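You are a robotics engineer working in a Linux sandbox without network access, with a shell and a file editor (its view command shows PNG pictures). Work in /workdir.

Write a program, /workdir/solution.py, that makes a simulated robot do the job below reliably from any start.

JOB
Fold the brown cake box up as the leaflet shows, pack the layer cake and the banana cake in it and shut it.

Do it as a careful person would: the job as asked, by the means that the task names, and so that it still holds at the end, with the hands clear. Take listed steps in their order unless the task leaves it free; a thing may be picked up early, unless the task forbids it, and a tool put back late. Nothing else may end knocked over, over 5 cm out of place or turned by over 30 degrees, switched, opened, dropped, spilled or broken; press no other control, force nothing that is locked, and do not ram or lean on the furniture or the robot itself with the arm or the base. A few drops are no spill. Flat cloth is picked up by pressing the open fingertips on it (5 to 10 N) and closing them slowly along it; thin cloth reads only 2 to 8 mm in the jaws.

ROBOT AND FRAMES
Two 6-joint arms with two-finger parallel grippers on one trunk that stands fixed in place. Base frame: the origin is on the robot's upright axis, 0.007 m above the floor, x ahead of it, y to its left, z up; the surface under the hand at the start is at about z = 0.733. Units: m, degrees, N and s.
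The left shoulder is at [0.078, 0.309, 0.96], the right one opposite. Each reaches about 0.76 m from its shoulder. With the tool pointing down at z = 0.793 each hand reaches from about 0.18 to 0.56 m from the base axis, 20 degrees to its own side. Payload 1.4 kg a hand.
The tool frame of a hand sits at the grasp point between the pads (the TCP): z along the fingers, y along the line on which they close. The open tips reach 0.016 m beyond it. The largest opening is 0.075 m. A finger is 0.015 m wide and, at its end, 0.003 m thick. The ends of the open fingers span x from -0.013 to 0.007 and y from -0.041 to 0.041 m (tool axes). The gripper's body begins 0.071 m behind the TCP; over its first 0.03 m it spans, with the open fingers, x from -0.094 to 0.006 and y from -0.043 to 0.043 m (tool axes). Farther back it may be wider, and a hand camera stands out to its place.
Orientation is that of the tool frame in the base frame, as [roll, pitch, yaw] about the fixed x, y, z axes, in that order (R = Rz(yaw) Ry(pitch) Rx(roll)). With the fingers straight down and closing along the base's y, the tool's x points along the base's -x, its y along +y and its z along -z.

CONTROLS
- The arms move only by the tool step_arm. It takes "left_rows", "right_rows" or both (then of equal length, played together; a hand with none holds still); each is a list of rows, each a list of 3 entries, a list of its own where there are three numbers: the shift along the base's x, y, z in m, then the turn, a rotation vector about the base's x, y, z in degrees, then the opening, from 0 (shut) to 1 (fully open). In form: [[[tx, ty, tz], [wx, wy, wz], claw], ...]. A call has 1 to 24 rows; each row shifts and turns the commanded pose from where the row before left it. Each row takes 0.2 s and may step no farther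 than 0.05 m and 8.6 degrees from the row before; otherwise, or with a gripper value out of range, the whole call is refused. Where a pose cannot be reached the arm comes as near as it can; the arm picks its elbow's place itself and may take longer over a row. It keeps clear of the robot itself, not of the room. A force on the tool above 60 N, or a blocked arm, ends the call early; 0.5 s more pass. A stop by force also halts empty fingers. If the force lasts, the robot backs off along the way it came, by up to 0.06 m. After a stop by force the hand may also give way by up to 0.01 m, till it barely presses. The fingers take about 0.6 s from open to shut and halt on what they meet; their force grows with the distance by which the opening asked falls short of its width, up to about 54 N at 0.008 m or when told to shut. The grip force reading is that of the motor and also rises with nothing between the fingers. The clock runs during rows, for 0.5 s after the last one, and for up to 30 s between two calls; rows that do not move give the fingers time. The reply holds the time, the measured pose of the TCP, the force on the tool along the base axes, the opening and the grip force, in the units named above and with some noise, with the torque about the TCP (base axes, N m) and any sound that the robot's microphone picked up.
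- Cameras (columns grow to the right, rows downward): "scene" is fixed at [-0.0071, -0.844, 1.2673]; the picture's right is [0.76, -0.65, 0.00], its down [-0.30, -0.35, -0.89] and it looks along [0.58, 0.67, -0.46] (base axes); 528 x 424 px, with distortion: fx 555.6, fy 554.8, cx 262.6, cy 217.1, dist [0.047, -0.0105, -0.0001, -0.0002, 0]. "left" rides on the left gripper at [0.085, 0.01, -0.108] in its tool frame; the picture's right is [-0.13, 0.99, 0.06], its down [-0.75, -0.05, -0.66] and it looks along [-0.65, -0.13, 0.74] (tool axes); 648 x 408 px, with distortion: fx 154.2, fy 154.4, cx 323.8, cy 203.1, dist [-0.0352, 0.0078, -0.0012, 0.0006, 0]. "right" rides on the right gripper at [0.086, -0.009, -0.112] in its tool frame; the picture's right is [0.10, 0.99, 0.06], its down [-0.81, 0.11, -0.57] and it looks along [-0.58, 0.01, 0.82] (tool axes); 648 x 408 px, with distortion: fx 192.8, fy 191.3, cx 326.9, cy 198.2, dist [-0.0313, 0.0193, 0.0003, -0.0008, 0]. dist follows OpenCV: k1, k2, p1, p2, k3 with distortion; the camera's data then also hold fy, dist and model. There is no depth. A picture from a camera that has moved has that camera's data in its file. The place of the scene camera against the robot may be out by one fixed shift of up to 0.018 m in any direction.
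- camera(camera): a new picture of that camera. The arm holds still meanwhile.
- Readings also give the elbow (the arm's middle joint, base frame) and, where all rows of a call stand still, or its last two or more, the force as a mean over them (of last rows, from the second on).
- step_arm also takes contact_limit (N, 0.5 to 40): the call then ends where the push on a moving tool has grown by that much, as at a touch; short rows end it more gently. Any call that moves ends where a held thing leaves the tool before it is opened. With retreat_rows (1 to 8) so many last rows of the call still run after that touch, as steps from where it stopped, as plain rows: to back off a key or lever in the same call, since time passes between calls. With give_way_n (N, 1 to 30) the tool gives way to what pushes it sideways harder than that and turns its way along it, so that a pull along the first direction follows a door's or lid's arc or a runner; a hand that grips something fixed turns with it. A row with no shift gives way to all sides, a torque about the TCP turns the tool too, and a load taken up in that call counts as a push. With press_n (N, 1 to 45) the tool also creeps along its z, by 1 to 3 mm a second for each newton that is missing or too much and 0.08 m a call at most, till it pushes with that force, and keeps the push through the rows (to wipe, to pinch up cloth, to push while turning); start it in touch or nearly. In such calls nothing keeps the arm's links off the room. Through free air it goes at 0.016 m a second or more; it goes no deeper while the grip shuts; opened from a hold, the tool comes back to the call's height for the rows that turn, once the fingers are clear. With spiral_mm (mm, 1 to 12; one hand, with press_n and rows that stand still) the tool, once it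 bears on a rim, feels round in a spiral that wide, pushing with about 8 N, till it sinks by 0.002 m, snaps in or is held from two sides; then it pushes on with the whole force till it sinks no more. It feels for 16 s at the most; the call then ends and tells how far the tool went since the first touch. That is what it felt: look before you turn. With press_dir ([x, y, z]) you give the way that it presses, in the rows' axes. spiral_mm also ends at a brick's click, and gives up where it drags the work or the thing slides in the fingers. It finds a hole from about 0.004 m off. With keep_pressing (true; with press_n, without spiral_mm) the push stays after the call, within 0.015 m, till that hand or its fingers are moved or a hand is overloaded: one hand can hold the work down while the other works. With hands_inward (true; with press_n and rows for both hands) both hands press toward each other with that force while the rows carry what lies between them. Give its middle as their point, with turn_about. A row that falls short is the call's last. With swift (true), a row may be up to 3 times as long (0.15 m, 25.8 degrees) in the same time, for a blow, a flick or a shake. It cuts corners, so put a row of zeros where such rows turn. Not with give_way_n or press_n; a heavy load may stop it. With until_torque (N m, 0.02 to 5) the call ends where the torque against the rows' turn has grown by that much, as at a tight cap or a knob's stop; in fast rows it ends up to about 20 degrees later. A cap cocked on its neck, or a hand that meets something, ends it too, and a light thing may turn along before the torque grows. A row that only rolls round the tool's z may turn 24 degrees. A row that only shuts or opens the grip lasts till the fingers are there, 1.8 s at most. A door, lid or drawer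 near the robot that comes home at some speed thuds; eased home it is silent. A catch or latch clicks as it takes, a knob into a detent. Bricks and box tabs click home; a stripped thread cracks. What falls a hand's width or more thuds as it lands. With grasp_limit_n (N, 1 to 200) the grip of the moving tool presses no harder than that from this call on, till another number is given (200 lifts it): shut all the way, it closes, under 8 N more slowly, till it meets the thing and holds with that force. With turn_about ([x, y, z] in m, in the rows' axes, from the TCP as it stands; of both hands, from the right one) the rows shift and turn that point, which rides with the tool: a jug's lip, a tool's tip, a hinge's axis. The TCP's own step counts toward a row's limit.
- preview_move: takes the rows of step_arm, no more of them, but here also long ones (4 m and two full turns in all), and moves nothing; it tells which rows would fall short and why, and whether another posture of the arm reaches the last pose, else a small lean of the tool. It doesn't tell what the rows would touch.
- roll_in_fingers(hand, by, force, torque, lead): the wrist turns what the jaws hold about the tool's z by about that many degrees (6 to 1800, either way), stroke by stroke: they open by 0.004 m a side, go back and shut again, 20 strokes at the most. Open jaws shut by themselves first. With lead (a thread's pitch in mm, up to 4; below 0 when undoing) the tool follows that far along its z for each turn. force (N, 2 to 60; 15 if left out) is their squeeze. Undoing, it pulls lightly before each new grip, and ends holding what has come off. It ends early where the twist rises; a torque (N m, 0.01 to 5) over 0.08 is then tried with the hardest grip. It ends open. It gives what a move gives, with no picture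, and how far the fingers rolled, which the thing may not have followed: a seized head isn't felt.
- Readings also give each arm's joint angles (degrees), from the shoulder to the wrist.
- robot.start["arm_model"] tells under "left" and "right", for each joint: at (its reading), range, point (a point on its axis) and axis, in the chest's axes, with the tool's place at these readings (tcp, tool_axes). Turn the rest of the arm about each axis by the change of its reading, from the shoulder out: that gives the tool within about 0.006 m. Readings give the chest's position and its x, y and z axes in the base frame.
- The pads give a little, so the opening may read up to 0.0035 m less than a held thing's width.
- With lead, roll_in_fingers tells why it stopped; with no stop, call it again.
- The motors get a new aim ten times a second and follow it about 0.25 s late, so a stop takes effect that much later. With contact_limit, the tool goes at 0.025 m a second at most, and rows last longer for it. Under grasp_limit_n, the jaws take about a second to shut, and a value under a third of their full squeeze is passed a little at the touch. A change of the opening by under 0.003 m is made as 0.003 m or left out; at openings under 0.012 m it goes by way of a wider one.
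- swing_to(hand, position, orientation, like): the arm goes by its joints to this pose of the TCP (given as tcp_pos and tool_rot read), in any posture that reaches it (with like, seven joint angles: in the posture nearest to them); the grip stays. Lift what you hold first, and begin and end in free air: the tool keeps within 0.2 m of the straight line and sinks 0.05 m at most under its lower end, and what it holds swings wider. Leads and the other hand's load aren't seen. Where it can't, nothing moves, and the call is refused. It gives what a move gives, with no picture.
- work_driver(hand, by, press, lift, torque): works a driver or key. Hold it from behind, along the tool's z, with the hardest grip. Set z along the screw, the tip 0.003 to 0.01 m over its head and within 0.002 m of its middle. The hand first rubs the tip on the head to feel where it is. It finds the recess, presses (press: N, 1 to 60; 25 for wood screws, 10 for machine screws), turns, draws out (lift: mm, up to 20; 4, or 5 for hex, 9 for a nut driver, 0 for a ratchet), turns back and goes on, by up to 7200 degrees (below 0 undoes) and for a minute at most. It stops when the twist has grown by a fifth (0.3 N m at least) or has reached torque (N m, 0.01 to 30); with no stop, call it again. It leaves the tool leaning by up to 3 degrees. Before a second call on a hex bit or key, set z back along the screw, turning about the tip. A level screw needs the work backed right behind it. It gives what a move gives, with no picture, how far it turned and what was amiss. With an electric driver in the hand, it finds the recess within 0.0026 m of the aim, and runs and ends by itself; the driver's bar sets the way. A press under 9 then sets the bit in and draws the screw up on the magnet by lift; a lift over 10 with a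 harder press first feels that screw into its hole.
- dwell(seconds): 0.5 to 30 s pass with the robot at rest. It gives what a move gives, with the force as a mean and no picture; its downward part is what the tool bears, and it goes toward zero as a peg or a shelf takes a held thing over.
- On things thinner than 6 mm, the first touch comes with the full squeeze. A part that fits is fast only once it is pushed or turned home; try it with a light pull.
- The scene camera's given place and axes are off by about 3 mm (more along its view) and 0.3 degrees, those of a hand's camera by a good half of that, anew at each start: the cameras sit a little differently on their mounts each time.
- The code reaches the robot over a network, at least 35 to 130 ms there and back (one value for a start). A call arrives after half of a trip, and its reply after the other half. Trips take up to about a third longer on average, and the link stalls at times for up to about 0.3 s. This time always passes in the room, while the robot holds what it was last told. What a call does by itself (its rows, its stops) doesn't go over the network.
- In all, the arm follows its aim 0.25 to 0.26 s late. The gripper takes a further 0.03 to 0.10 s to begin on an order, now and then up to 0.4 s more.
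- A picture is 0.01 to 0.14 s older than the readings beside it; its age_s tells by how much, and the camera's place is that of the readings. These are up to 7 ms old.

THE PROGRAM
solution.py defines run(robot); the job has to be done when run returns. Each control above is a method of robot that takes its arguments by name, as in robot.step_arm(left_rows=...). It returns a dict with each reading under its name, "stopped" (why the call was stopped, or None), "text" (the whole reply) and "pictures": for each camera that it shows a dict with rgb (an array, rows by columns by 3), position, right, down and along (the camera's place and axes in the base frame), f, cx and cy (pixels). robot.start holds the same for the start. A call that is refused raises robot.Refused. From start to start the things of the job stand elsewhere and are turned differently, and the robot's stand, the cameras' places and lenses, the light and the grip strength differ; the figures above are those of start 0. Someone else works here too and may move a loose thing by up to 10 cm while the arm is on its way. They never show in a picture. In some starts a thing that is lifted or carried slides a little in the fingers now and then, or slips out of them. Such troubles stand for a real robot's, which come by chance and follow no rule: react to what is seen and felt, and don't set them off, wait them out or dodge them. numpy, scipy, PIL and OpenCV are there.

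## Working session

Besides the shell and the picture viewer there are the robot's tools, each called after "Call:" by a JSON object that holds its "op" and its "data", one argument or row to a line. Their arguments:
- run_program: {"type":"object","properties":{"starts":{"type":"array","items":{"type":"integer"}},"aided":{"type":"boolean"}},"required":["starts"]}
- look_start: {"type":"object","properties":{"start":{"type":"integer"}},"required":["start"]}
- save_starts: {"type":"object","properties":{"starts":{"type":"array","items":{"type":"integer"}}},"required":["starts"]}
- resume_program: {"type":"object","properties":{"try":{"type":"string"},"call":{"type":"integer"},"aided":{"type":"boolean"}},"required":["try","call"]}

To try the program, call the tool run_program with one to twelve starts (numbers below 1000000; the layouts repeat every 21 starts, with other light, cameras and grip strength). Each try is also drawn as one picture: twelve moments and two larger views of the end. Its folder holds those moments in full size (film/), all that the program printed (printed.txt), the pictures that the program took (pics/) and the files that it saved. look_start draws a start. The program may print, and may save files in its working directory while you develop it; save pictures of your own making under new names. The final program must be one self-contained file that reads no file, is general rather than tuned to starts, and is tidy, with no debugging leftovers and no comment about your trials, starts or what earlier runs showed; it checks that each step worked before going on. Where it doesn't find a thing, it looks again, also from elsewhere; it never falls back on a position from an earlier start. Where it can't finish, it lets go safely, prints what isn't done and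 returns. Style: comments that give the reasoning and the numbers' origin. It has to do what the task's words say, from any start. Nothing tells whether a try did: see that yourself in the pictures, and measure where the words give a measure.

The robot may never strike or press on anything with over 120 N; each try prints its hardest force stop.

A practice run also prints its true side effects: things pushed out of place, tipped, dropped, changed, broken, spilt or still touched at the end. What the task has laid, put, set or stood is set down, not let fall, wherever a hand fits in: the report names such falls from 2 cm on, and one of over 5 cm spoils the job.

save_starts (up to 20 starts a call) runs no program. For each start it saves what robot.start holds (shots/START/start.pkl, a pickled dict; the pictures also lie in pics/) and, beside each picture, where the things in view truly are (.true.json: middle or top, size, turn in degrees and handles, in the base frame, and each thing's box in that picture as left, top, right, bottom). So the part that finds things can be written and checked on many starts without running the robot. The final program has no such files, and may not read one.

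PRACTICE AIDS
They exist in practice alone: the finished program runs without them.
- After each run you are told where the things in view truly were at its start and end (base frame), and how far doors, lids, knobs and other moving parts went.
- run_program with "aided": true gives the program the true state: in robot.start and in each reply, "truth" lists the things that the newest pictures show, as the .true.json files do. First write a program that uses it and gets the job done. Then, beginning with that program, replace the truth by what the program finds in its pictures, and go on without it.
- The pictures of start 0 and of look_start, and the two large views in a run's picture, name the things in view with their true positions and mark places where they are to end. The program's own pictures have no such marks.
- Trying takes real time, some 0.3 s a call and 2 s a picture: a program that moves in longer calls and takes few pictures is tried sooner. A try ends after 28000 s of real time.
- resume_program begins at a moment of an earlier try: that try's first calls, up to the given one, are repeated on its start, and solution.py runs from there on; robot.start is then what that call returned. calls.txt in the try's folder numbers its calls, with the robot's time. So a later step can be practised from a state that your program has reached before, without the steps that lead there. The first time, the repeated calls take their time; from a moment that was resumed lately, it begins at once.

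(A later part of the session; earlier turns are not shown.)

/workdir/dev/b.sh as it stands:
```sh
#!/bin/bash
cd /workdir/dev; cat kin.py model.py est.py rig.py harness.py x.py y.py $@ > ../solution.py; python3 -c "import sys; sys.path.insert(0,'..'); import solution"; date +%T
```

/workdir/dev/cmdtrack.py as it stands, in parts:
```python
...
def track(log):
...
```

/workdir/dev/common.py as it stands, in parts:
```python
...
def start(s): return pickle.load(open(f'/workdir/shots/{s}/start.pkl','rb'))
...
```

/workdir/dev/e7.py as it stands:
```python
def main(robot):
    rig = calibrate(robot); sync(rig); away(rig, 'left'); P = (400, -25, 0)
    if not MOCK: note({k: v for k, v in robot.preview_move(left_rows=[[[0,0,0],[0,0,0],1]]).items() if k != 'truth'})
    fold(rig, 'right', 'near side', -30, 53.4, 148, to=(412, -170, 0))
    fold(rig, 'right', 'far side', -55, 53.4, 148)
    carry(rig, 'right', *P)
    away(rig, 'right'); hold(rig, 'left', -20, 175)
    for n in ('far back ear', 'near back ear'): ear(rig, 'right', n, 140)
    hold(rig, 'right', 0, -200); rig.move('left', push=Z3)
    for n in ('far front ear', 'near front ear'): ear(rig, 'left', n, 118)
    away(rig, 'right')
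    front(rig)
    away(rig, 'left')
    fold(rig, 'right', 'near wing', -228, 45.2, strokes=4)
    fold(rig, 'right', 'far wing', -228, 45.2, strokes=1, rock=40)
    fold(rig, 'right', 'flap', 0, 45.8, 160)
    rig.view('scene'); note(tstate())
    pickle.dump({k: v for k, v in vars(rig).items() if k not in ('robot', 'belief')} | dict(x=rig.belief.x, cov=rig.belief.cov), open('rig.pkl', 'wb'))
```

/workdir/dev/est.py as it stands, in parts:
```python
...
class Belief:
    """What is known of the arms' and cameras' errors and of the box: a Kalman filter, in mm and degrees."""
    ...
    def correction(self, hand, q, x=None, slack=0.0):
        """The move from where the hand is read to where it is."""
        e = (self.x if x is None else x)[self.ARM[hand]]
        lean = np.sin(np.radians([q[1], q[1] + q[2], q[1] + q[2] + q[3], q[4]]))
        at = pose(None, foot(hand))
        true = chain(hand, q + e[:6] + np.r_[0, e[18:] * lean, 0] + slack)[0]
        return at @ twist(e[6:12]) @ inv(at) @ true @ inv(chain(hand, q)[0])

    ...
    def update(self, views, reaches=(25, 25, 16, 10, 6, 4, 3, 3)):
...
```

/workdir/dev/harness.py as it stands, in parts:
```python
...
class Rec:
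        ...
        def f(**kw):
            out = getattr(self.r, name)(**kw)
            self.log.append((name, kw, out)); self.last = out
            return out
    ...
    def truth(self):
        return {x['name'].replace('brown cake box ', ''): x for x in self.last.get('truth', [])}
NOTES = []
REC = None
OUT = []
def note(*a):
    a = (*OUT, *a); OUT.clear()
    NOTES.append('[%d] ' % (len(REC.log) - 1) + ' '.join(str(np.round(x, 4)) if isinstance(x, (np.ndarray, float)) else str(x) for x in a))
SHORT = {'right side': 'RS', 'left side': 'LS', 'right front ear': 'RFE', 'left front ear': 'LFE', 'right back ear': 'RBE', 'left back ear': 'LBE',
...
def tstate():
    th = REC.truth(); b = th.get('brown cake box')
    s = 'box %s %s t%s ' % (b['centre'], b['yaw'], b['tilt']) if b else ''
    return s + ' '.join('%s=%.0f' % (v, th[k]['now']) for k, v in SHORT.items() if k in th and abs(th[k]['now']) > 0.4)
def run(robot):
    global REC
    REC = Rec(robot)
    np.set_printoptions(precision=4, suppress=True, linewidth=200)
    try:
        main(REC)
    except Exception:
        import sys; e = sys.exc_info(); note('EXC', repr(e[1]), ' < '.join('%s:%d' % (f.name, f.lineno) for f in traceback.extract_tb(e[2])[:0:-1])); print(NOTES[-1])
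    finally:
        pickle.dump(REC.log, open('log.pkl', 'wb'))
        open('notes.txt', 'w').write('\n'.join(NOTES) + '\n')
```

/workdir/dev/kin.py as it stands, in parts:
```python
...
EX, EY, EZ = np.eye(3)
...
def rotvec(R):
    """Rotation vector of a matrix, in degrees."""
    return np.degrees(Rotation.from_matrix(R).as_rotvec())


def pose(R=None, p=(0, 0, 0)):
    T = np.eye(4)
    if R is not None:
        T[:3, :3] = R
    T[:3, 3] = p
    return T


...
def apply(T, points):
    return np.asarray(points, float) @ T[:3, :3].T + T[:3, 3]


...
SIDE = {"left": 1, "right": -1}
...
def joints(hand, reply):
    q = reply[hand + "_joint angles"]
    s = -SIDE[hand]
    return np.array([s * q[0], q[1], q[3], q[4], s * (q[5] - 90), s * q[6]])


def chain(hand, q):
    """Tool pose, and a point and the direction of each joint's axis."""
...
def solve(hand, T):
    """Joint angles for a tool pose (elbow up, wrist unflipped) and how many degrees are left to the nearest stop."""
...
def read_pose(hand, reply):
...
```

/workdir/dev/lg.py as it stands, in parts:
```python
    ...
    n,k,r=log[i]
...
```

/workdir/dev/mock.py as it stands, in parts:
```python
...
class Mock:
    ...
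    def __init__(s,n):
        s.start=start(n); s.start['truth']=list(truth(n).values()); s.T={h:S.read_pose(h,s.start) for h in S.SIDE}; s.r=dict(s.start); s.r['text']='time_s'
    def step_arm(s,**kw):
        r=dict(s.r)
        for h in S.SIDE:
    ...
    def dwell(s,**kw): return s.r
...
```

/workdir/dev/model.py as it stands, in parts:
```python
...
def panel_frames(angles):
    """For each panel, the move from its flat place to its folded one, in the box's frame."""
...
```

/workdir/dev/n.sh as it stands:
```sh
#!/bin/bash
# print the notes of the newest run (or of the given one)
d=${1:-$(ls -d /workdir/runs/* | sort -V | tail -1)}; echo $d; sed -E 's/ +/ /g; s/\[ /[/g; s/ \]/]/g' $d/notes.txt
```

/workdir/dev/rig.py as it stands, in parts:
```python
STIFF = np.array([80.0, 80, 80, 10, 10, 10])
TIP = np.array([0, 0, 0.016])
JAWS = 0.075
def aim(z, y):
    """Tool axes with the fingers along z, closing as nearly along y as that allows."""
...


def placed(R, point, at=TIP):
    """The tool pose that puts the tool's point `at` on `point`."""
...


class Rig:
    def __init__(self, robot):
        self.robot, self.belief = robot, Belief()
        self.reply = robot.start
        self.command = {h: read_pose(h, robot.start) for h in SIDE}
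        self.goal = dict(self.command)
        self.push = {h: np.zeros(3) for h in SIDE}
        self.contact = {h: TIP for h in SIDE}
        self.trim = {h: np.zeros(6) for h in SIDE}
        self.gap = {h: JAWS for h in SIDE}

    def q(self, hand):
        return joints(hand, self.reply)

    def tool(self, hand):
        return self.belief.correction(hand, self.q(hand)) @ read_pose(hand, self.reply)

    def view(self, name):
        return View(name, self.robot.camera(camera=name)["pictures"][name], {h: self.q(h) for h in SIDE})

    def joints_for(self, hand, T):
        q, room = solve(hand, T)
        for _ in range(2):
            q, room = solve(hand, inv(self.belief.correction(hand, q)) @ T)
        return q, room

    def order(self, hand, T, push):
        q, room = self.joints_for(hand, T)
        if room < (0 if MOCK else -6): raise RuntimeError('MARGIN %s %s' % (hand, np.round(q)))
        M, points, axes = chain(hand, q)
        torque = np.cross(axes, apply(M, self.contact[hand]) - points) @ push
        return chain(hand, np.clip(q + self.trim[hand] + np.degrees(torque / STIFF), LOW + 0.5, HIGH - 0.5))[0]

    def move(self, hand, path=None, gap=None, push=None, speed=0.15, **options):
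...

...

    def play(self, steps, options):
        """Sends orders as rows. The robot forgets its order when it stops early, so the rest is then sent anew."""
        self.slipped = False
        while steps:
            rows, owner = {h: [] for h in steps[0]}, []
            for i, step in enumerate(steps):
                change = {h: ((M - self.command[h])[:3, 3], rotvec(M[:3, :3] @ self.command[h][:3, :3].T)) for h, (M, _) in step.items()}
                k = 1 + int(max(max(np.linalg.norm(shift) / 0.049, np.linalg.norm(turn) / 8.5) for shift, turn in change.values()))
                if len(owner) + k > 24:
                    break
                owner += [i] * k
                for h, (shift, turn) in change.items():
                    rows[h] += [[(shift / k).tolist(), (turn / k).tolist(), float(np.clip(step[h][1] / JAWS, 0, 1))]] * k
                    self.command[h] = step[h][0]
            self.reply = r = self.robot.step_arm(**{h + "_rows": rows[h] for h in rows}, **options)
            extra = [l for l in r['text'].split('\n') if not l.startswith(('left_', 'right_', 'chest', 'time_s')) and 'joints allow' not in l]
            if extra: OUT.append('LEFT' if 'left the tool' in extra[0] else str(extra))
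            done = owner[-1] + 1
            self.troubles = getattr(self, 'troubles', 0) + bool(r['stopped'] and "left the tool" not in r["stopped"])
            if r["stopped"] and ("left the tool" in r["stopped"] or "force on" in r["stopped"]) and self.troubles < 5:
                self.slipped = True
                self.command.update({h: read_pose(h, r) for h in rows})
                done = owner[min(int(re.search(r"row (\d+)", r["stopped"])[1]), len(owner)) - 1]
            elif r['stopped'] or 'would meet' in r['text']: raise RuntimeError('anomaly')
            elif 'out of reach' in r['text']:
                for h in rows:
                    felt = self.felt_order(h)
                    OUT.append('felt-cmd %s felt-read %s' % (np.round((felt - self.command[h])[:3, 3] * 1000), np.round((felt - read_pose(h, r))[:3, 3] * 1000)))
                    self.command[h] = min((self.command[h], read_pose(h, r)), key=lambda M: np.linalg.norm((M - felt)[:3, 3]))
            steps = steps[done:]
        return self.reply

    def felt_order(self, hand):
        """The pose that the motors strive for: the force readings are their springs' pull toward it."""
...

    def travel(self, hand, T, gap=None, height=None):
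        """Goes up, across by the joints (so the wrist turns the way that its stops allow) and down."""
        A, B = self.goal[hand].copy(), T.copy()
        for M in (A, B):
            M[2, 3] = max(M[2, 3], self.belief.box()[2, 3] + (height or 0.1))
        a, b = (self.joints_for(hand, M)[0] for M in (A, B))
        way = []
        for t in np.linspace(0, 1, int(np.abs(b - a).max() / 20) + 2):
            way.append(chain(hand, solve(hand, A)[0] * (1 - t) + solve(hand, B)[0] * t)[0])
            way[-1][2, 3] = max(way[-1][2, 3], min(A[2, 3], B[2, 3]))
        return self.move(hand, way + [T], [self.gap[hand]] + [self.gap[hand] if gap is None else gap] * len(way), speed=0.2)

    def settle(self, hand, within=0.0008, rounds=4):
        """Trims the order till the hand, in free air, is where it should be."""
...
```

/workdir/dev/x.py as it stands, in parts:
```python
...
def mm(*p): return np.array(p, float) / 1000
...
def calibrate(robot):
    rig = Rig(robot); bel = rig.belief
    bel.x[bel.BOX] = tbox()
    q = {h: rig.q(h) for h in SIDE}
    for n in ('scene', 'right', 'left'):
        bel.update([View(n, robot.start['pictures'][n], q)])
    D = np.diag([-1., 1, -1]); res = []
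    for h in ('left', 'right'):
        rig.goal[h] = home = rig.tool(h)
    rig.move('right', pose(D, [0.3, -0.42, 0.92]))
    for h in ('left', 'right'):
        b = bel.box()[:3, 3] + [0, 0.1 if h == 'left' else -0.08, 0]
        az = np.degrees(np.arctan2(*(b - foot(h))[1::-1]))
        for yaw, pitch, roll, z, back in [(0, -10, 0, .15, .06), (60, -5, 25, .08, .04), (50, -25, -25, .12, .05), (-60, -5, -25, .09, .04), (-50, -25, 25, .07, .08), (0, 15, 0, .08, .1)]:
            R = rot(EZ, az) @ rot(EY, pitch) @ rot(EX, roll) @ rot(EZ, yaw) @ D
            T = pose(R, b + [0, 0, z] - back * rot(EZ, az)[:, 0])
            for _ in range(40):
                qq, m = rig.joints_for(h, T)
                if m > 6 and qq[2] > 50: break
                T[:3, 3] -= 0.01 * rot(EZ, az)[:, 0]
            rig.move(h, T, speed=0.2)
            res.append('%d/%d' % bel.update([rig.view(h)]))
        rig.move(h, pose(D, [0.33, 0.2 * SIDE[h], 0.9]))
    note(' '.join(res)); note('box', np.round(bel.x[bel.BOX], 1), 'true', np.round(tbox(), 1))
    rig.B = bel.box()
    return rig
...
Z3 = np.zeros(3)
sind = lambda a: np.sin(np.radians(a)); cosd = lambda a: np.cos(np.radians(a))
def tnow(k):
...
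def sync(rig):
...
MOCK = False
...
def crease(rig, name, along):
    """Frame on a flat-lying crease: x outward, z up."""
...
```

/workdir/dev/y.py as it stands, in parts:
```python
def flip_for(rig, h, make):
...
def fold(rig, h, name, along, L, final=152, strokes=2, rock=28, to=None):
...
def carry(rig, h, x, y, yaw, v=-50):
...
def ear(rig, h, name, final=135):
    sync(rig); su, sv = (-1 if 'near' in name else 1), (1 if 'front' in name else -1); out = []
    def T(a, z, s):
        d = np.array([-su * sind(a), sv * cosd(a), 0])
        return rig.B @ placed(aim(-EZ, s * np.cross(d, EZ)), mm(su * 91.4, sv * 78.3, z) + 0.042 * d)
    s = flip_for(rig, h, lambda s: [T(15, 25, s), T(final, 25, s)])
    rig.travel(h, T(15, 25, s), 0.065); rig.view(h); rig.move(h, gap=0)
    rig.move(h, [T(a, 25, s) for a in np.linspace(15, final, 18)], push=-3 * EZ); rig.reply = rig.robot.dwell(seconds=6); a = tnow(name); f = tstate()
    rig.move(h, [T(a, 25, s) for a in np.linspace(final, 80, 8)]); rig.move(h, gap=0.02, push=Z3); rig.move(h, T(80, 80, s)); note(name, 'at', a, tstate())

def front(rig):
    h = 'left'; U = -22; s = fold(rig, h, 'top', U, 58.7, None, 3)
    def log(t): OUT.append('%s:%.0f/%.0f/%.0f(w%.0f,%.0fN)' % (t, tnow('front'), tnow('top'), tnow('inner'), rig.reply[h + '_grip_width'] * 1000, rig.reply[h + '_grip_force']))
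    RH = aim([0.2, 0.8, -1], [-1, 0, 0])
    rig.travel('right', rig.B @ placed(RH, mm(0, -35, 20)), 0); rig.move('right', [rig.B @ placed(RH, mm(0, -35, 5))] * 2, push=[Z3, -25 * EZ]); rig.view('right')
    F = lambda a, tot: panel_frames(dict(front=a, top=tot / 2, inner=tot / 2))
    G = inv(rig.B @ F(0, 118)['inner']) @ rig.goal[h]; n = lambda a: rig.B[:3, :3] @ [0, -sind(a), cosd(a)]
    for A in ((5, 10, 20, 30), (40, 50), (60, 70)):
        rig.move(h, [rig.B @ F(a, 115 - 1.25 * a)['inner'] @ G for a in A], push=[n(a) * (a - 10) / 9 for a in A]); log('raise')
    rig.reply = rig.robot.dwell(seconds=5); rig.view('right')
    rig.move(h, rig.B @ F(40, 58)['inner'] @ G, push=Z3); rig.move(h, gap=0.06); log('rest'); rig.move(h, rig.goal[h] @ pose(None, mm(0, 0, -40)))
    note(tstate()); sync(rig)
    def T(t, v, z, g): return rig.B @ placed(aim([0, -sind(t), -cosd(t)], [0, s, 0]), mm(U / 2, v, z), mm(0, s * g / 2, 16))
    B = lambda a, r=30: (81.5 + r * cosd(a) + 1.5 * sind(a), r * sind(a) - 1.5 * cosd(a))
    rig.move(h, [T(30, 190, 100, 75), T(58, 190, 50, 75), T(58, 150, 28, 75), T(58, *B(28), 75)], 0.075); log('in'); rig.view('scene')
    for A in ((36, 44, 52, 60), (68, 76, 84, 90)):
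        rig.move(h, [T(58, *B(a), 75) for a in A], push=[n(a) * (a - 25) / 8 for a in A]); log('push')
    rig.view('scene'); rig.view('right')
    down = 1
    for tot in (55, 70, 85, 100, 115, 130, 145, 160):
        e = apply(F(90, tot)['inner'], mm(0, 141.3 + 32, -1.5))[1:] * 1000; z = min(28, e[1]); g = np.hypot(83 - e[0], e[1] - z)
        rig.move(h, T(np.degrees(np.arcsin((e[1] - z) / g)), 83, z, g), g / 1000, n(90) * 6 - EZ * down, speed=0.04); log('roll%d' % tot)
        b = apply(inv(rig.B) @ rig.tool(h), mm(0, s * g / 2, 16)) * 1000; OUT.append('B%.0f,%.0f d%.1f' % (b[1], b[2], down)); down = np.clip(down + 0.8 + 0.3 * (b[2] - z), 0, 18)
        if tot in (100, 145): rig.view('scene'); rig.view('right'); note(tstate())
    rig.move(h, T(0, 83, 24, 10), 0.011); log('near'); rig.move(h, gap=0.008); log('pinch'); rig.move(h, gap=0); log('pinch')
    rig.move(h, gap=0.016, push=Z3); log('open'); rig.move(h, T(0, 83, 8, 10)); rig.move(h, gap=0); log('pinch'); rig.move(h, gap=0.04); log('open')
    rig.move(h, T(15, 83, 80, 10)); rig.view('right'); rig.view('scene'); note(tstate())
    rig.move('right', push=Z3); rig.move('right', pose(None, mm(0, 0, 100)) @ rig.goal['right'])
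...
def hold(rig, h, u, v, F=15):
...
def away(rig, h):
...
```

```bash
cd /workdir/dev; python3 - <<'E'
s=open('rig.py').read()
s=s.replace('''        self.goal = dict(self.command)
''','''        self.goal, self.ordered = dict(self.command), dict(self.command)
        self.unsure = set()
''')
s=s.replace('''    def q(self, hand):
        return joints(hand, self.reply)

    def tool(self, hand):
        return self.belief.correction(hand, self.q(hand)) @ read_pose(hand, self.reply)
''','''    def q(self, hand):
        return joints(hand, self.reply)

    def levers(self, hand, q):
        """How far the point of contact moves for a radian of each joint."""
        M, points, axes = chain(hand, q)
        return np.cross(axes, apply(M, self.contact[hand]) - points)

    def tool(self, hand):
        q = self.q(hand)
        flex = -FLEX * np.degrees(self.levers(hand, q) @ self.push[hand] / STIFF)
        return self.belief.correction(hand, q, slack=flex) @ read_pose(hand, self.reply)

    def miss(self, hand):
        return apply(self.goal[hand], self.contact[hand]) - apply(self.tool(hand), self.contact[hand])

    def needed(self, hand, limit, gain=0.8):
        """The push that would bring a loaded fingertip to its goal."""
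        J = self.levers(hand, self.q(hand))
        push = self.push[hand] + gain * np.linalg.solve(J.T @ (J / STIFF[:, None]) + 0.0007 * np.eye(3), self.miss(hand))
        return push * min(1, limit / (np.linalg.norm(push) + 1e-9))
''')
s=s.replace('''        M, points, axes = chain(hand, q)
        torque = np.cross(axes, apply(M, self.contact[hand]) - points) @ push
        return chain(hand, np.clip(q + self.trim[hand] + np.degrees(torque / STIFF)''','''        return chain(hand, np.clip(q + self.trim[hand] + np.degrees(self.levers(hand, q) @ push / STIFF)''')
s=s.replace('TIP = np','FLEX = 0.15\nTIP = np')
a=s.index('    def play('); b=s.index('    def travel(')
s=s[:a]+'''    def play(self, steps, options):
        """Sends orders as rows. The robot forgets both hands' orders when it stops early, so the rest is then sent anew."""
        troubles = 0
        while steps:
            rows, owner = {h: [] for h in steps[0]}, []
            for i, step in enumerate(steps):
                change = {h: ((M - self.command[h])[:3, 3], rotvec(M[:3, :3] @ self.command[h][:3, :3].T)) for h, (M, _) in step.items()}
                k = 1 + int(max(max(np.linalg.norm(shift) / 0.049, np.linalg.norm(turn) / 8.5) for shift, turn in change.values()))
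                if len(owner) + k > 24:
                    break
                owner += [i] * k
                for h, (shift, turn) in change.items():
                    rows[h] += [[(shift / k).tolist(), (turn / k).tolist(), float(np.clip(step[h][1] / JAWS, 0, 1))]] * k
                    self.command[h] = self.ordered[h] = step[h][0]
            self.reply = r = self.robot.step_arm(**{h + "_rows": rows[h] for h in rows}, **options)
            extra = [l for l in r['text'].split('\\n') if not l.startswith(('left_', 'right_', 'chest', 'time_s')) and 'joints allow' not in l]
            if extra: OUT.append('LEFT' if 'left the tool' in extra[0] and len(extra) == 1 else str(extra))
            done = owner[-1] + 1
            if r["stopped"]:
                troubles += "left the tool" not in r["stopped"]
                if troubles > 1 or not ("left the tool" in r["stopped"] or "force on" in r["stopped"]): raise RuntimeError('anomaly')
                self.command = {h: read_pose(h, r) for h in SIDE}
                done = owner[min(int(re.search(r"row (\\d+)", r["stopped"])[1]), len(owner)) - 1]
                steps = [{h: (self.ordered[h], self.gap[h]) for h in SIDE} | step for step in steps]
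            for h, metres, degrees in re.findall(r"(left|right) hand out of reach.*short by ([\\d.]+) m and ([\\d.]+) deg", r["text"]):
                M = read_pose(h, r)
                self.command[h] = pose((M if float(degrees) > 1 else self.command[h])[:3, :3], (M if float(metres) > 0.008 else self.command[h])[:3, 3])
                self.unsure.add(h)
            steps = steps[done:]
        return self.reply

'''+s[b:]
s=s.replace('''        a, b = (self.joints_for''','''        if hand in self.unsure:
            self.move(hand, A)
            self.command[hand] = read_pose(hand, self.reply)
            self.unsure.discard(hand)
        a, b = (self.joints_for''')
open('rig.py','w').write(s)
s=open('harness.py').read()
s=s.replace('''    NOTES.append('[%d] ' % (len(REC.log) - 1)''','''    if RIG: STATES[FIRST + len(REC.log) - 1] = pickle.dumps({k: v for k, v in vars(RIG[0]).items() if k not in ('robot', 'belief')} | dict(belief=vars(RIG[0].belief)))
    NOTES.append('[%d] ' % (FIRST + len(REC.log) - 1)''')
s=s.replace('NOTES = []','NOTES = []\nRIG = []\nSTATES = {}\nFIRST = 0\nBLOB = None')
s=s.replace("pickle.dump(REC.log, open('log.pkl', 'wb'))","pickle.dump([None] * FIRST + REC.log, open('log.pkl', 'wb')); pickle.dump(STATES, open('states.pkl', 'wb'))")
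s+='''def resumed(robot):
    import base64, zlib
    rig = Rig(robot); st = pickle.loads(zlib.decompress(base64.b64decode(BLOB)))
    vars(rig.belief).update(st.pop('belief')); st.pop('reply', None); vars(rig).update(st); RIG.append(rig)
    return rig
'''
open('harness.py','w').write(s)
s=open('x.py').read()
s=s.replace("rig = Rig(robot); bel = rig.belief","rig = Rig(robot); bel = rig.belief; RIG.append(rig)")
open('x.py','w').write(s)
s=open('mock.py').read()
s=s.replace("s.start=start(n); s.start['truth']=list(truth(n).values());","s.start=start(n); s.start['truth']=list(truth(n).values())\n        if S.BLOB: p=s.start['pictures']; s.start=pickle.load(open('/tmp/ckreply.pkl','rb')); s.start['pictures']=p; s.start['stopped']=None\n       ")
open('mock.py','w').write(s)
E
cat > ck.py <<'E'
"""ck.py RUN CALL: writes ckpt.py, the program's state at that call, for resume_program."""
import sys,glob,pickle,base64,zlib,os,numpy as np
d=glob.glob('/workdir/runs/%s*'%sys.argv[1])[0]; c=int(sys.argv[2]); log=pickle.load(open(d+'/log.pkl','rb'))
if os.path.exists(d+'/states.pkl'): st=pickle.loads(pickle.load(open(d+'/states.pkl','rb'))[c])
else:
    from cmdtrack import *
    sys.path.insert(0,'/workdir'); import solution as S
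    o=pickle.load(open(d+'/rig.pkl','rb')); b=S.Belief(); b.x=o['x']; r=log[c][2]; C=track(log)[c]
    st=dict(belief=dict(x=o['x'],cov=o['cov']),off=o['off'],command=C,ordered=dict(C),goal={h:b.correction(h,joints(h,r))@read_pose(h,r) for h in SIDE},gap={h:r[h+'_grip_width'] for h in SIDE})
st.pop('reply',None)
i=c
while 'left_tcp_pos' not in log[i][2]: i-=1
pickle.dump(log[i][2],open('/tmp/ckreply.pkl','wb'))
open('/workdir/dev/ckpt.py','w').write('FIRST = %d\nBLOB = %r\n'%(c,base64.b64encode(zlib.compress(pickle.dumps(st)))))
E
cat > e8.py <<'E'
def hold_base(rig, v=-20):
    sync(rig); RH = aim([0.2, 0.8, -1], [-1, 0, 0])
    rig.travel('right', rig.B @ placed(RH, mm(0, v, 20)), 0); rig.move('right', [rig.B @ placed(RH, mm(0, v, 5))] * 2, push=[Z3, -22 * EZ]); rig.view('right')
def front(rig):
    h = 'left'; U = -15; L = 58.7; G = 75; rock = 28
    def log(t): OUT.append('%s:%.0f/%.0f/%.0f(w%.0f,%.0fN)' % (t, tnow('front'), tnow('top'), tnow('inner'), rig.reply[h + '_grip_width'] * 1000, rig.reply[h + '_grip_force']))
    def fb(): OUT.append('m%.0f,%.0f,%.0f p%.0f,%.0f,%.0f' % (*rig.miss(h) * 1000, *rig.push[h]))
    C = crease(rig, 'top', U); s = flip_for(rig, h, lambda s: [C @ placed(aim([sind(t), 0, -cosd(t)], [s, 0, 0]), Z3) for t in (0, 30)])
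    def T(th, o, z, at): return C @ placed(aim([sind(th), 0, -cosd(th)], [s, 0, 0]), mm(o, 0, z), at)
    outer = lambda g, up=0: mm(0, s * g / 2, 16 - up); inner = lambda g: mm(0, -s * g / 2, 16)
    rig.travel(h, T(-2.3, L + 3, 60, outer(G)), G / 1000); rig.move(h, T(-2.3, L + 3, 6, outer(G)), speed=0.08); rig.settle(h); rig.view(h)
    for k in range(2):
        rig.contact[h] = inner(G - 25)
        rig.move(h, [T(-2.3, L + 3, 0, outer(G))] * 2, push=[Z3, -25 * EZ]); rig.contact[h] = inner(G - 7)
        rig.move(h, T(-2.3, L + 7 - G, 3, inner(G - 6)), 0, grasp_limit_n=10)
        g = max(rig.reply[h + '_grip_width'] * 1000, L)
        rig.move(h, [T(th, L - g, 3, inner(g)) for th in np.linspace(0, rock, 6)[1:]]); rig.reply = rig.robot.dwell(seconds=4); log('rock')
        rig.gap[h] = max(rig.reply[h + '_grip_width'], 0.04); w = rig.gap[h] * 1000
        rig.move(h, [T(rock, L - g, 3, inner(w)), T(rock, L - g, 3, inner(w + 5)), T(rock, L - g + 4, 5, inner(75)), T(rock, L - g + 10, 45, inner(75))], [w / 1000 + 0.003, w / 1000 + 0.006, 0.075, 0.075], [-20 * EZ, -12 * EZ, Z3, Z3], grasp_limit_n=200)
        rig.contact[h] = TIP; log('free')
        t0 = tnow('top') + tnow('inner')
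        if t0 > 10 or MOCK: break
        rig.move(h, [T(-2.3, L + 5, 45, outer(G)), T(-2.3, L + 3, 5, outer(G))]); rig.settle(h, 0.0015)
    note(tstate()); sync(rig); t0 = max(t0, 8)
    F = lambda a, tot, r: apply(panel_frames(dict(front=a, top=tot / 2, inner=tot / 2))['inner'], mm(0, 141.3 + r, -1.5))[1:] * 1000
    def A(t, v, z, g): return rig.B @ placed(aim([0, -sind(t), -cosd(t)], [0, s, 0]), mm(U / 2, v, z), inner(g))
    def B(t, v, z, g): return rig.B @ placed(aim([0, -sind(t), -cosd(t)], [0, s, 0]), mm(U / 2, v, z), outer(g))
    rig.move(h, [A(0, 190, 70, 0), A(58, 212, 30, 0), A(58, 200, 4, 0)], 0); rig.settle(h)
    rig.move(h, [A(58, 198, 1, 0), A(58, 183, 1, 0)], push=-1.5 * EZ, speed=0.05); log('in'); fb()
    for a, r, t, g in [(5, 40, 56, 0), (12, 37, 52, 0), (20, 35, 48, 0), (30, 33, 42, 0), (40, 32, 36, 0), (50, 32, 32, 40), (60, 32, 32, 75), (70, 32, 32, 75), (80, 32, 32, 75), (88, 32, 32, 75), (90, 32, 32, 75)]:
        push = rig.needed(h, 14); rig.contact[h] = inner(g)
        rig.move(h, A(t, *F(a, t0 + (85 - t0) * a / 90, r), g), g / 1000, push, speed=0.06); log('a%d' % a); fb()
    rig.view('scene'); rig.view('right'); rig.reply = rig.robot.dwell(seconds=1); note(tstate())
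    for tot in (90, 105, 120, 135, 150, 160, 170, 180):
        e = F(90, tot, 32); z = min(28, e[1]); g = np.hypot(83 - e[0], e[1] - z); push = rig.needed(h, 14); rig.contact[h] = outer(g)
        rig.move(h, B(np.degrees(np.arcsin((e[1] - z) / g)), 83, z, g), g / 1000, push, speed=0.04); log('r%d' % tot); fb()
        if tot in (135,): rig.view('scene'); rig.view('right'); note(tstate())
    rig.view('right'); rig.reply = rig.robot.dwell(seconds=3); note(tstate())
    rig.move(h, gap=0.006, push=rig.needed(h, 14)); log('pinch'); fb(); rig.move(h, gap=0.002, push=rig.needed(h, 14)); log('pinch'); fb(); rig.view('right')
    rig.move(h, gap=0.018, push=Z3); log('open'); rig.view('right'); rig.reply = rig.robot.dwell(seconds=1); note(tstate())
def main(robot):
    rig = resumed(robot); sync(rig)
    hold(rig, 'right', 0, -200); rig.move('left', push=Z3)
    for n in ('far front ear', 'near front ear'): ear(rig, 'left', n, 147)
    away(rig, 'left'); rig.move('right', push=Z3); hold_base(rig); rig.reply = rig.robot.dwell(seconds=1); note(tstate())
    front(rig)
E
python3 - <<'E'
s=open('y.py').read()
s=s.replace("np.linspace(final, 80, 8)]); rig.move(h, gap=0.02, push=Z3); rig.move(h, T(80, 80, s))","np.linspace(final, 90, 8)], push=Z3); rig.move(h, gap=0.025); rig.move(h, T(88, 80, s))")
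s=s[:s.index('\ndef front(rig)')]+'\n'+open('e7.py').read().split('def main')[0]
open('y.py','w').write(s)
E
./b.sh e8.py; python3 ck.py 024 141; ./b.sh ckpt.py e8.py; python3 mock.py 5; tail -c 300 /tmp/notes.txt
```

```text
09:41:43
09:41:44
[141] EXC NameError("name 'hold' is not defined") main:727
mock done 1
[141] EXC NameError("name 'hold' is not defined") main:727
```

```bash
cd /workdir/dev; cat >> y.py <<'E'
D = np.diag([-1., 1, -1])
def hold(rig, h, u, v, F=15):
    R = aim([0.2, -0.6 * SIDE[h], -1], [-SIDE[h] * -1, 0, 0]); sync(rig)
    rig.travel(h, rig.B @ placed(R, mm(u, v, 20)), 0); rig.move(h, [rig.B @ placed(R, mm(u, v, 5))] * 2, push=[Z3, -F * EZ])
def away(rig, h):
    rig.move(h, push=Z3); rig.travel(h, pose(D, [0.33, 0.33 * SIDE[h], 0.9]))
E
./b.sh ckpt.py e8.py; python3 mock.py 5; tail -c 300 /tmp/notes.txt
```

```text
09:44:33
mock done 79
0(w10,40N) m-7,-2,-9 p-6,-2,-12 box [0.411, -0.03, 0.746] 180.0 t0 RS=88 LS=90 RFE=-10 LFE=-21 RBE=81 LBE=80
[219] pinch:-0/-0/0(w6,40N) m-8,-2,-9 p-6,-2,-12 pinch:-0/-0/0(w2,40N) m-8,-1,-9 p-6,-2,-12 open:-0/-0/0(w18,40N) box [0.411, -0.03, 0.746] 180.0 t0 RS=88 LS=90 RFE=-10 LFE=-21 RBE=81 LBE=80
```

Call:
{"op": "resume_program", "data": {
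  "try": "024_start5",
  "call": 141,
  "aided": true
}}

```text
start 5: the program ran to its end; ended at 421 s after 87 calls; force stops 0; side effects: order box is still touched; order box front is still touched; order box inner is still touched; picture: runs/025_start5/film.png
truly, at the start (base frame, m): brown cake box middle [0.488, -0.129, 0.746], turned 174.0 degrees; layer cake middle [0.45, 0.303, 0.759], turned 161.0 degrees; brown cake box inside top [0.487, -0.131, 0.747], turned 174.0 degrees; banana cake middle [0.654, 0.12, 0.759], turned 58.0 degrees; brown cake box right side middle [0.37, -0.117, 0.746], turned to 0.0 degrees (shut 90.0, open 0.0); brown cake box right back ear middle [0.36, -0.225, 0.746], turned to 0.0 degrees (shut 90.0, open 0.0); brown cake box right front ear middle [0.381, -0.01, 0.746], turned to -0.0 degrees (shut 90.0, open 0.0); brown cake box right lid wing middle [0.36, -0.332, 0.746], turned to 0.0 degrees (shut 90.0, open 0.0); brown cake box back wall middle [0.477, -0.237, 0.746], turned to -0.0 degrees (shut 90.0, open 0.0); brown cake box front wall middle [0.498, -0.021, 0.746], turned to -0.0 degrees (shut 90.0, open 0.0); brown cake box lid middle [0.467, -0.339, 0.746], turned to 0.0 degrees (shut 90.0, open 0.0); brown cake box wall top middle [0.501, 0.008, 0.746], turned to -0.0 degrees (shut 90.0, open 0.0); brown cake box inner wall middle [0.504, 0.038, 0.746], turned to -0.0 degrees (shut 90.0, open 0.0); brown cake box left side middle [0.605, -0.141, 0.746], turned to 0.0 degrees (shut 90.0, open 0.0); brown cake box left back ear middle [0.594, -0.248, 0.746], turned to 0.0 degrees (shut 90.0, open 0.0); brown cake box lid flap middle [0.457, -0.437, 0.746], turned to 0.0 degrees (shut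 90.0, open 0.0)
truly, at the end (base frame, m): brown cake box middle [0.421, -0.03, 0.746], turned -179.0 degrees; layer cake middle [0.45, 0.303, 0.759], turned 162.0 degrees; brown cake box inside top [0.421, -0.031, 0.747], turned -179.0 degrees; banana cake middle [0.654, 0.12, 0.759], turned 58.0 degrees; brown cake box inner wall middle [0.42, 0.037, 0.774], turned to 69.0 degrees (shut 90.0, open 0.0); brown cake box front wall middle [0.42, 0.052, 0.772], turned to 88.9 degrees (shut 90.0, open 0.0); brown cake box wall top middle [0.42, 0.049, 0.799], turned to 92.5 degrees (shut 90.0, open 0.0); brown cake box right front ear middle [0.357, 0.048, 0.772], turned to 89.5 degrees (shut 90.0, open 0.0); brown cake box right back ear middle [0.36, -0.114, 0.772], turned to 81.1 degrees (shut 90.0, open 0.0); brown cake box right side middle [0.33, -0.031, 0.772], turned to 89.5 degrees (shut 90.0, open 0.0); brown cake box back wall middle [0.423, -0.138, 0.746], turned to 0.0 degrees (shut 90.0, open 0.0); brown cake box left back ear middle [0.485, -0.112, 0.772], turned to 80.3 degrees (shut 90.0, open 0.0); brown cake box left side middle [0.513, -0.028, 0.772], turned to 90.0 degrees (shut 90.0, open 0.0); brown cake box lid middle [0.425, -0.241, 0.746], turned to -0.0 degrees (shut 90.0, open 0.0); brown cake box right lid wing middle [0.318, -0.246, 0.746], turned to 0.0 degrees (shut 90.0, open 0.0); brown cake box left lid wing middle [0.533, -0.242, 0.746], turned to 0.3 degrees (shut 90.0, open 0.0)
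truly, parts that move: brown cake box right side turns from 90 (shut) to 0 (open) degrees: 0 at the start, 0 to 147 on the way, 89.5 at the end; brown cake box right back ear turns from 90 (shut) to 0 (open) degrees: 0 at the start, -25.5 to 139.4 on the way, 81.1 at the end; brown cake box right front ear turns from 90 (shut) to 0 (open) degrees: -0 at the start, -25.3 to 146.3 on the way, 89.5 at the end; brown cake box right lid wing turns from 90 (shut) to 0 (open) degrees: 0 at the start, 0 to 0 on the way, 0 at the end; brown cake box back wall turns from 90 (shut) to 0 (open) degrees: -0 at the start, -0.8 to 0.3 on the way, 0 at the end; brown cake box front wall turns from 90 (shut) to 0 (open) degrees: -0 at the start, -1 to 90.5 on the way, 88.9 at the end; brown cake box lid turns from 90 (shut) to 0 (open) degrees: 0 at the start, -0.1 to 0.6 on the way, -0 at the end; brown cake box wall top turns from 90 (shut) to 0 (open) degrees: -0 at the start, -1.1 to 97.6 on the way, 92.5 at the end
```

```bash
cd /workdir/dev; ./n.sh
```

```text
/workdir/runs/025_start5
[153] far front ear at 146.5 box [0.411, -0.03, 0.746] 180.0 t0 LS=90 LFE=86 RBE=81 LBE=80
[162] near front ear at 146.3 box [0.41, -0.03, 0.746] 180.0 t0 RS=88 RFE=86 LFE=86 RBE=81
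[169] box [0.41, -0.03, 0.746] 180.0 t0 RS=88 LS=90 RFE=86 LFE=86 RBE=81 LBE=80
[185] rock:-0/0/1(w0,18N) free:-0/0/1(w75,0N) rock:-0/12/24(w50,14N) free:-0/4/8(w75,0N) box [0.41, -0.03, 0.746] 180.0 t0 RS=88 LS=90 RFE=86 LFE=86 RBE=81 LBE=80 WT=4 IW=8
[205] in:-0/4/8(w0,39N) m-0,-9,1 p-0,-0,-2 a5:-0/4/8(w0,39N) m3,-9,17 p0,-3,-2 a12:4/11/14(w0,39N) m8,-4,21 p1,-4,0 a20:15/17/19(w0,39N) m6,0,12 p1,-3,4 a30:31/16/17(w0,39N) m1,-1,9 p2,-2,6 a40:50/14/16(w0,40N) m-3,2,4 p2,-2,8 a50:66/13/15(w40,0N) m-6,4,0 p1,-1,9 a60:76/13/15(w75,0N) m-7,3,-7 p0,1,10 a70:87/13/15(w75,0N) m-7,3,-9 p-0,1,9 a80:90/20/21(w75,0N) m-8,1,-10 p-1,1,8 a88:90/35/24(w75,0N) m-8,0,-9 p-2,0,7 a90:90/42/24(w75,0N) m-9,1,-7 p-2,-0,5 box [0.41, -0.03, 0.746] 180.0 t0 RS=87 LS=89 RFE=90 LFE=90 RBE=81 LBE=80 FW=90 WT=42 IW=24
[212] r90:90/45/22(w50,3N) m-6,-0,-8 p-3,-1,4 r105:90/56/24(w44,1N) m-6,-0,-8 p-4,-1,3 r120:90/87/24(w40,2N) m-4,-0,1 p-4,-2,1 LEFT r135:90/97/37(w32,4N) m-2,-1,3 p-4,-2,1 box [0.413, -0.029, 0.746] -180.0 t0 RS=90 LS=90 RFE=90 LFE=90 RBE=81 LBE=80 FW=90 WT=97 IW=37
[222] LEFT LEFT LEFT r150:90/98/50(w26,3N) m-6,-1,3 p-5,-2,2 LEFT r160:90/97/61(w20,6N) m-9,-1,-0 p-5,-2,3 r170:90/95/64(w18,26N) m-10,2,-2 p-6,-3,3 r180:89/91/70(w17,52N) m-11,4,-4 p-7,-3,2 box [0.421, -0.03, 0.746] -179.0 t0 RS=89 LS=90 RFE=90 RBE=81 LBE=80 FW=89 WT=90 IW=73
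[228] pinch:89/89/74(w17,50N) m-11,4,-4 p-8,-2,2 pinch:89/89/74(w17,50N) m-12,4,-4 p-9,-2,1 open:89/93/69(w20,10N) box [0.421, -0.03, 0.746] -179.0 t0 RS=90 LS=90 RFE=90 RBE=81 LBE=80 FW=89 WT=92 IW=69
```

```bash
cd /workdir/dev; python3 pic.py . 211r:200,60,480,260 221r:200,60,480,260 227r:200,60,480,260 f11; python3 lg.py . right 206 222 'wall top' 'inner wall'; python3 lg.py . left 170 184 'wall top' 'inner wall'; python3 lg.py . left 206 222 'wall top' 'inner wall';
```

```text
206 st None w0.0 39N 398 -63 759 F 1 0 23 | 44.9 22.0 410 -30 746 0 
207 st None w0.0 38N 398 -63 759 F -1 1 22 | 56.4 23.6 410 -30 746 0 
208 st None w0.0 38N 398 -63 759 F 0 -1 21 | 86.9 24.1 410 -30 746 0 
209 st None w0.0 38N 410 -53 769 F 1 0 0 | 96.6 37.0 414 -29 746 0 STOP
210 st 4 g0.0 w0.0 38N 396 -63 754 F -3 -2 25 | 96.6 37.0 413 -29 746 0 
213 st None w0.0 38N 410 -52 769 F 1 0 1 | 97.6 50.4 416 -29 746 0 STOP
214 st 4 g0.0 w0.0 39N 408 -55 766 F 2 1 0 | 97.5 50.2 417 -29 746 0 STOP
215 st 4 g0.0 w0.0 38N 411 -51 769 F 0 0 0 | 97.4 50.3 419 -29 746 0 STOP
216 st 4 g0.0 w0.0 38N 397 -61 754 F -3 -1 26 | 97.5 50.3 418 -30 746 0 
217 st None w0.0 38N 409 -50 768 F 0 -1 1 | 96.9 60.9 423 -29 746 0 STOP
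218 st 4 g0.0 w0.0 38N 397 -60 754 F 0 -1 27 | 96.9 60.9 421 -30 746 0 
219 st None w0.0 38N 397 -60 754 F -2 -1 28 | 94.9 64.1 421 -30 746 0 
220 st None w0.0 38N 397 -60 754 F -2 0 28 | 91.3 70.3 421 -30 746 0 
170 st 8 g75.0 w74.8 0N 396 127 828 F 0 1 2 | -0.1 0.1 410 -30 746 0 
171 st 4 g75.0 w74.8 0N 395 128 775 F 2 -1 0 | -0.1 0.1 410 -30 746 0 
172 st 1 g75.0 w74.8 0N 393 126 772 F 0 0 1 | -0.1 0.1 410 -30 746 0 
174 st 11 g75.0 w75.0 1N 391 128 760 F -2 1 23 | 0.2 0.1 410 -30 746 0 
175 st 1 g0.0 w69.9 7N 390 127 759 F 4 -3 21 | 0.3 0.1 410 -30 746 0 
176 st 6 g0.0 w49.8 0N 386 110 767 F -4 2 22 | -1.1 1.1 410 -30 746 0 
177 dw None w0.0 18N 391 94 754 F -1 -4 19 | 0.3 1.1 410 -30 746 0 
178 st 13 g75.0 w75.0 0N 388 126 811 F 2 -2 -2 | 0.3 1.1 410 -30 746 0 
179 st 7 g75.0 w75.0 0N 392 124 770 F 0 0 1 | 0.3 1.1 410 -30 746 0 
180 st 1 g75.0 w75.0 0N 392 125 770 F 3 0 -1 | 0.3 1.1 410 -30 746 0 
181 st 11 g75.0 w75.0 0N 391 128 760 F 1 -2 22 | 0.3 1.1 410 -30 746 0 
182 st 1 g0.0 w72.1 12N 391 128 759 F 2 -4 21 | 0.3 1.1 410 -30 746 0 
183 st 6 g0.0 w62.2 4N 388 114 770 F -11 4 24 | 19.2 17.9 410 -30 746 0 
206 st 3 g49.5 w49.8 3N 404 45 824 F 0 5 8 | 44.9 22.0 410 -30 746 0 
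207 st 3 g44.2 w44.5 1N 404 41 819 F 0 5 8 | 56.4 23.6 410 -30 746 0 
208 st 3 g38.4 w40.1 2N 402 38 804 F 0 6 6 | 86.9 24.1 410 -30 746 0 
209 st 4 g32.0 w30.3 4N 404 38 798 F 2 1 -1 | 96.6 37.0 414 -29 746 0 STOP
210 st 4 g32.0 w31.5 4N 398 36 795 F 4 3 4 | 96.6 37.0 413 -29 746 0 
213 st 4 g25.4 w25.5 3N 403 36 792 F 0 1 -1 | 97.6 50.4 416 -29 746 0 STOP
214 st 4 g25.4 w25.7 4N 404 36 792 F 1 -1 1 | 97.5 50.2 417 -29 746 0 STOP
215 st 4 g25.4 w25.5 3N 406 36 792 F 0 1 0 | 97.4 50.3 419 -29 746 0 STOP
216 st 4 g25.4 w25.5 3N 402 35 790 F -1 5 6 | 97.5 50.3 418 -30 746 0 
217 st 1 g20.6 w19.7 7N 408 38 792 F -1 0 1 | 96.9 60.9 423 -29 746 0 STOP
218 st 4 g20.6 w19.7 6N 404 37 790 F 7 0 6 | 96.9 60.9 421 -30 746 0 
219 st 1 g15.3 w18.5 26N 403 38 790 F 6 3 7 | 94.9 64.1 421 -30 746 0 
220 st 1 g9.8 w17.3 52N 403 39 790 F 8 4 7 | 91.3 70.3 421 -30 746 0 
```

View /tmp/a.png

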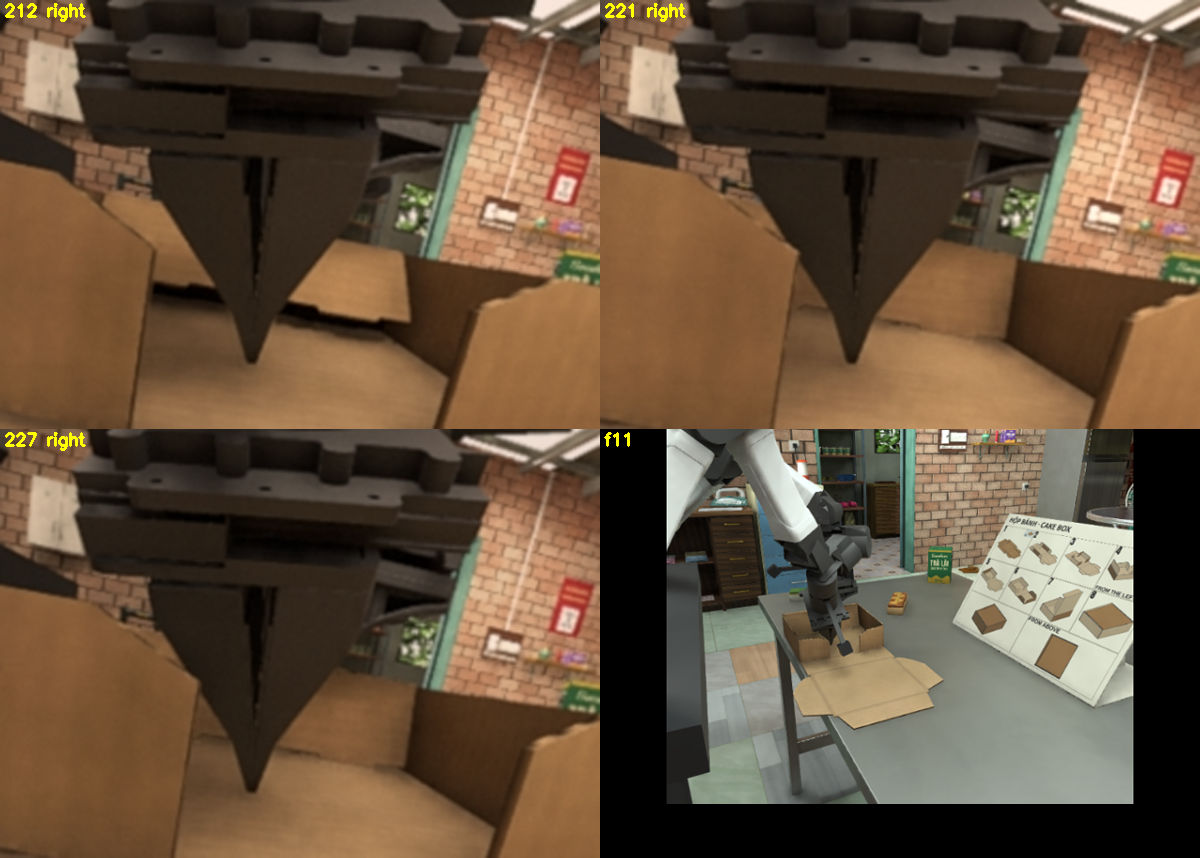

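```bash
cd /workdir/dev; cat > e9.py <<'E'
def roll(rig):
    h = 'left'; U = -15; s = int(np.sign(rig.goal[h][:3, 1] @ rig.B[:3, 1]))
    def log(t): OUT.append('%s:%.0f/%.0f/%.0f(w%.0f,%.0fN)' % (t, tnow('front'), tnow('top'), tnow('inner'), rig.reply[h + '_grip_width'] * 1000, rig.reply[h + '_grip_force']))
    def fb(): OUT.append('m%.0f,%.0f,%.0f p%.0f,%.0f,%.0f' % (*rig.miss(h) * 1000, *rig.push[h]))
    outer = lambda g, up=0: mm(0, s * g / 2, 16 - up)
    F = lambda a, tot, r: apply(panel_frames(dict(front=a, top=tot / 2, inner=tot / 2))['inner'], mm(0, 141.3 + r, -1.5))[1:] * 1000
    def B(t, v, z, g): return rig.B @ placed(aim([0, -sind(t), -cosd(t)], [0, s, 0]), mm(U / 2, v, z), outer(g))
    rig.move('right', push=-10 * EZ)
    for tot, r in ((90, 33), (105, 35), (120, 38), (135, 42), (145, 46), (152, 47), (152, 47)):
        e = F(90, tot, r); z = min(28, e[1]); g = np.hypot(83 - e[0], e[1] - z); push = rig.needed(h, 14); rig.contact[h] = outer(g)
        rig.move(h, B(np.degrees(np.arcsin((e[1] - z) / g)), 83, z, g), g / 1000, push, speed=0.04); log('r%d' % tot); fb()
    note(tstate())
    rig.move(h, B(0, 83, 6, 26), 0.027, rig.needed(h, 14)); log('low'); fb()
    rig.move(h, B(0, 83, 6, 14), 0); log('pinch'); fb(); rig.reply = rig.robot.dwell(seconds=3); log('dwell'); OUT.append(rig.reply['text'].split('\n')[-1][:60]); note(tstate())
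    rig.view('right'); rig.move(h, gap=0.04, push=Z3); log('open'); rig.view('right'); rig.reply = rig.robot.dwell(seconds=1); note(tstate())
def main(robot):
    rig = resumed(robot); sync(rig); roll(rig)
    if tnow('top') + tnow('inner') < 170 and not MOCK: return
    away(rig, 'left'); rig.move('right', push=Z3)
    carry(rig, 'right', 412, -60, 0, v=0)
    fold(rig, 'right', 'near wing', -228, 45.2, 150, strokes=2)
    fold(rig, 'right', 'far wing', -228, 45.2, 150, strokes=2)
    fold(rig, 'right', 'flap', 0, 45.8, 160)
E
python3 ck.py 025 205; ./b.sh ckpt.py e9.py; python3 mock.py 5
```

```text
09:55:29
mock done 162
```

Call:
{"op": "resume_program", "data": {
  "try": "025_start5",
  "call": 205,
  "aided": true
}}

```text
start 5: the program ran to its end; ended at 643 s after 135 calls; force stops 0; side effects: none; picture: runs/026_start5/film.png
truly, at the start (base frame, m): brown cake box middle [0.488, -0.129, 0.746], turned 174.0 degrees; layer cake middle [0.45, 0.303, 0.759], turned 161.0 degrees; brown cake box inside top [0.487, -0.131, 0.747], turned 174.0 degrees; banana cake middle [0.654, 0.12, 0.759], turned 58.0 degrees; brown cake box right side middle [0.37, -0.117, 0.746], turned to 0.0 degrees (shut 90.0, open 0.0); brown cake box right back ear middle [0.36, -0.225, 0.746], turned to 0.0 degrees (shut 90.0, open 0.0); brown cake box right front ear middle [0.381, -0.01, 0.746], turned to -0.0 degrees (shut 90.0, open 0.0); brown cake box right lid wing middle [0.36, -0.332, 0.746], turned to 0.0 degrees (shut 90.0, open 0.0); brown cake box back wall middle [0.477, -0.237, 0.746], turned to -0.0 degrees (shut 90.0, open 0.0); brown cake box front wall middle [0.498, -0.021, 0.746], turned to -0.0 degrees (shut 90.0, open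 0.0); brown cake box lid middle [0.467, -0.339, 0.746], turned to 0.0 degrees (shut 90.0, open 0.0); brown cake box wall top middle [0.501, 0.008, 0.746], turned to -0.0 degrees (shut 90.0, open 0.0); brown cake box inner wall middle [0.504, 0.038, 0.746], turned to -0.0 degrees (shut 90.0, open 0.0); brown cake box left side middle [0.605, -0.141, 0.746], turned to 0.0 degrees (shut 90.0, open 0.0); brown cake box left back ear middle [0.594, -0.248, 0.746], turned to 0.0 degrees (shut 90.0, open 0.0); brown cake box lid flap middle [0.457, -0.437, 0.746], turned to 0.0 degrees (shut 90.0, open 0.0)
truly, at the end (base frame, m): brown cake box middle [0.433, -0.055, 0.746], turned 179.0 degrees; layer cake middle [0.45, 0.303, 0.759], turned 162.0 degrees; brown cake box inside top [0.433, -0.057, 0.747], turned 179.0 degrees; banana cake middle [0.654, 0.12, 0.759], turned 58.0 degrees; brown cake box lid flap middle [0.427, -0.341, 0.768], turned to 96.2 degrees (shut 90.0, open 0.0); brown cake box lid middle [0.428, -0.267, 0.746], turned to 0.0 degrees (shut 90.0, open 0.0); brown cake box left lid wing middle [0.516, -0.272, 0.766], turned to 88.4 degrees (shut 90.0, open 0.0); brown cake box right lid wing middle [0.342, -0.268, 0.766], turned to 91.0 degrees (shut 90.0, open 0.0); brown cake box back wall middle [0.43, -0.164, 0.746], turned to -0.0 degrees (shut 90.0, open 0.0); brown cake box left back ear middle [0.494, -0.14, 0.772], turned to 80.0 degrees (shut 90.0, open 0.0); brown cake box right back ear middle [0.368, -0.137, 0.773], turned to 80.6 degrees (shut 90.0, open 0.0); brown cake box left side middle [0.524, -0.057, 0.772], turned to 89.9 degrees (shut 90.0, open 0.0); brown cake box right side middle [0.341, -0.054, 0.772], turned to 89.2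 degrees (shut 90.0, open 0.0); brown cake box right front ear middle [0.372, 0.024, 0.773], turned to 89.6 degrees (shut 90.0, open 0.0); brown cake box wall top middle [0.434, 0.023, 0.799], turned to 80.4 degrees (shut 90.0, open 0.0); brown cake box front wall middle [0.434, 0.026, 0.772], turned to 89.5 degrees (shut 90.0, open 0.0)
truly, parts that move: brown cake box right side turns from 90 (shut) to 0 (open) degrees: 0 at the start, 0 to 90.6 on the way, 89.2 at the end; brown cake box right back ear turns from 90 (shut) to 0 (open) degrees: 0 at the start, 0 to 81.1 on the way, 80.6 at the end; brown cake box right front ear turns from 90 (shut) to 0 (open) degrees: -0 at the start, -10.2 to 146.3 on the way, 89.6 at the end; brown cake box right lid wing turns from 90 (shut) to 0 (open) degrees: 0 at the start, 0 to 153.9 on the way, 91 at the end; brown cake box back wall turns from 90 (shut) to 0 (open) degrees: -0 at the start, -0.8 to 0.1 on the way, -0 at the end; brown cake box front wall turns from 90 (shut) to 0 (open) degrees: -0 at the start, -0.1 to 90.5 on the way, 89.5 at the end; brown cake box lid turns from 90 (shut) to 0 (open) degrees: 0 at the start, -0.1 to 0.6 on the way, 0 at the end; brown cake box wall top turns from 90 (shut) to 0 (open) degrees: -0 at the start, -1.1 to 97.9 on the way, 80.4 at the end
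```

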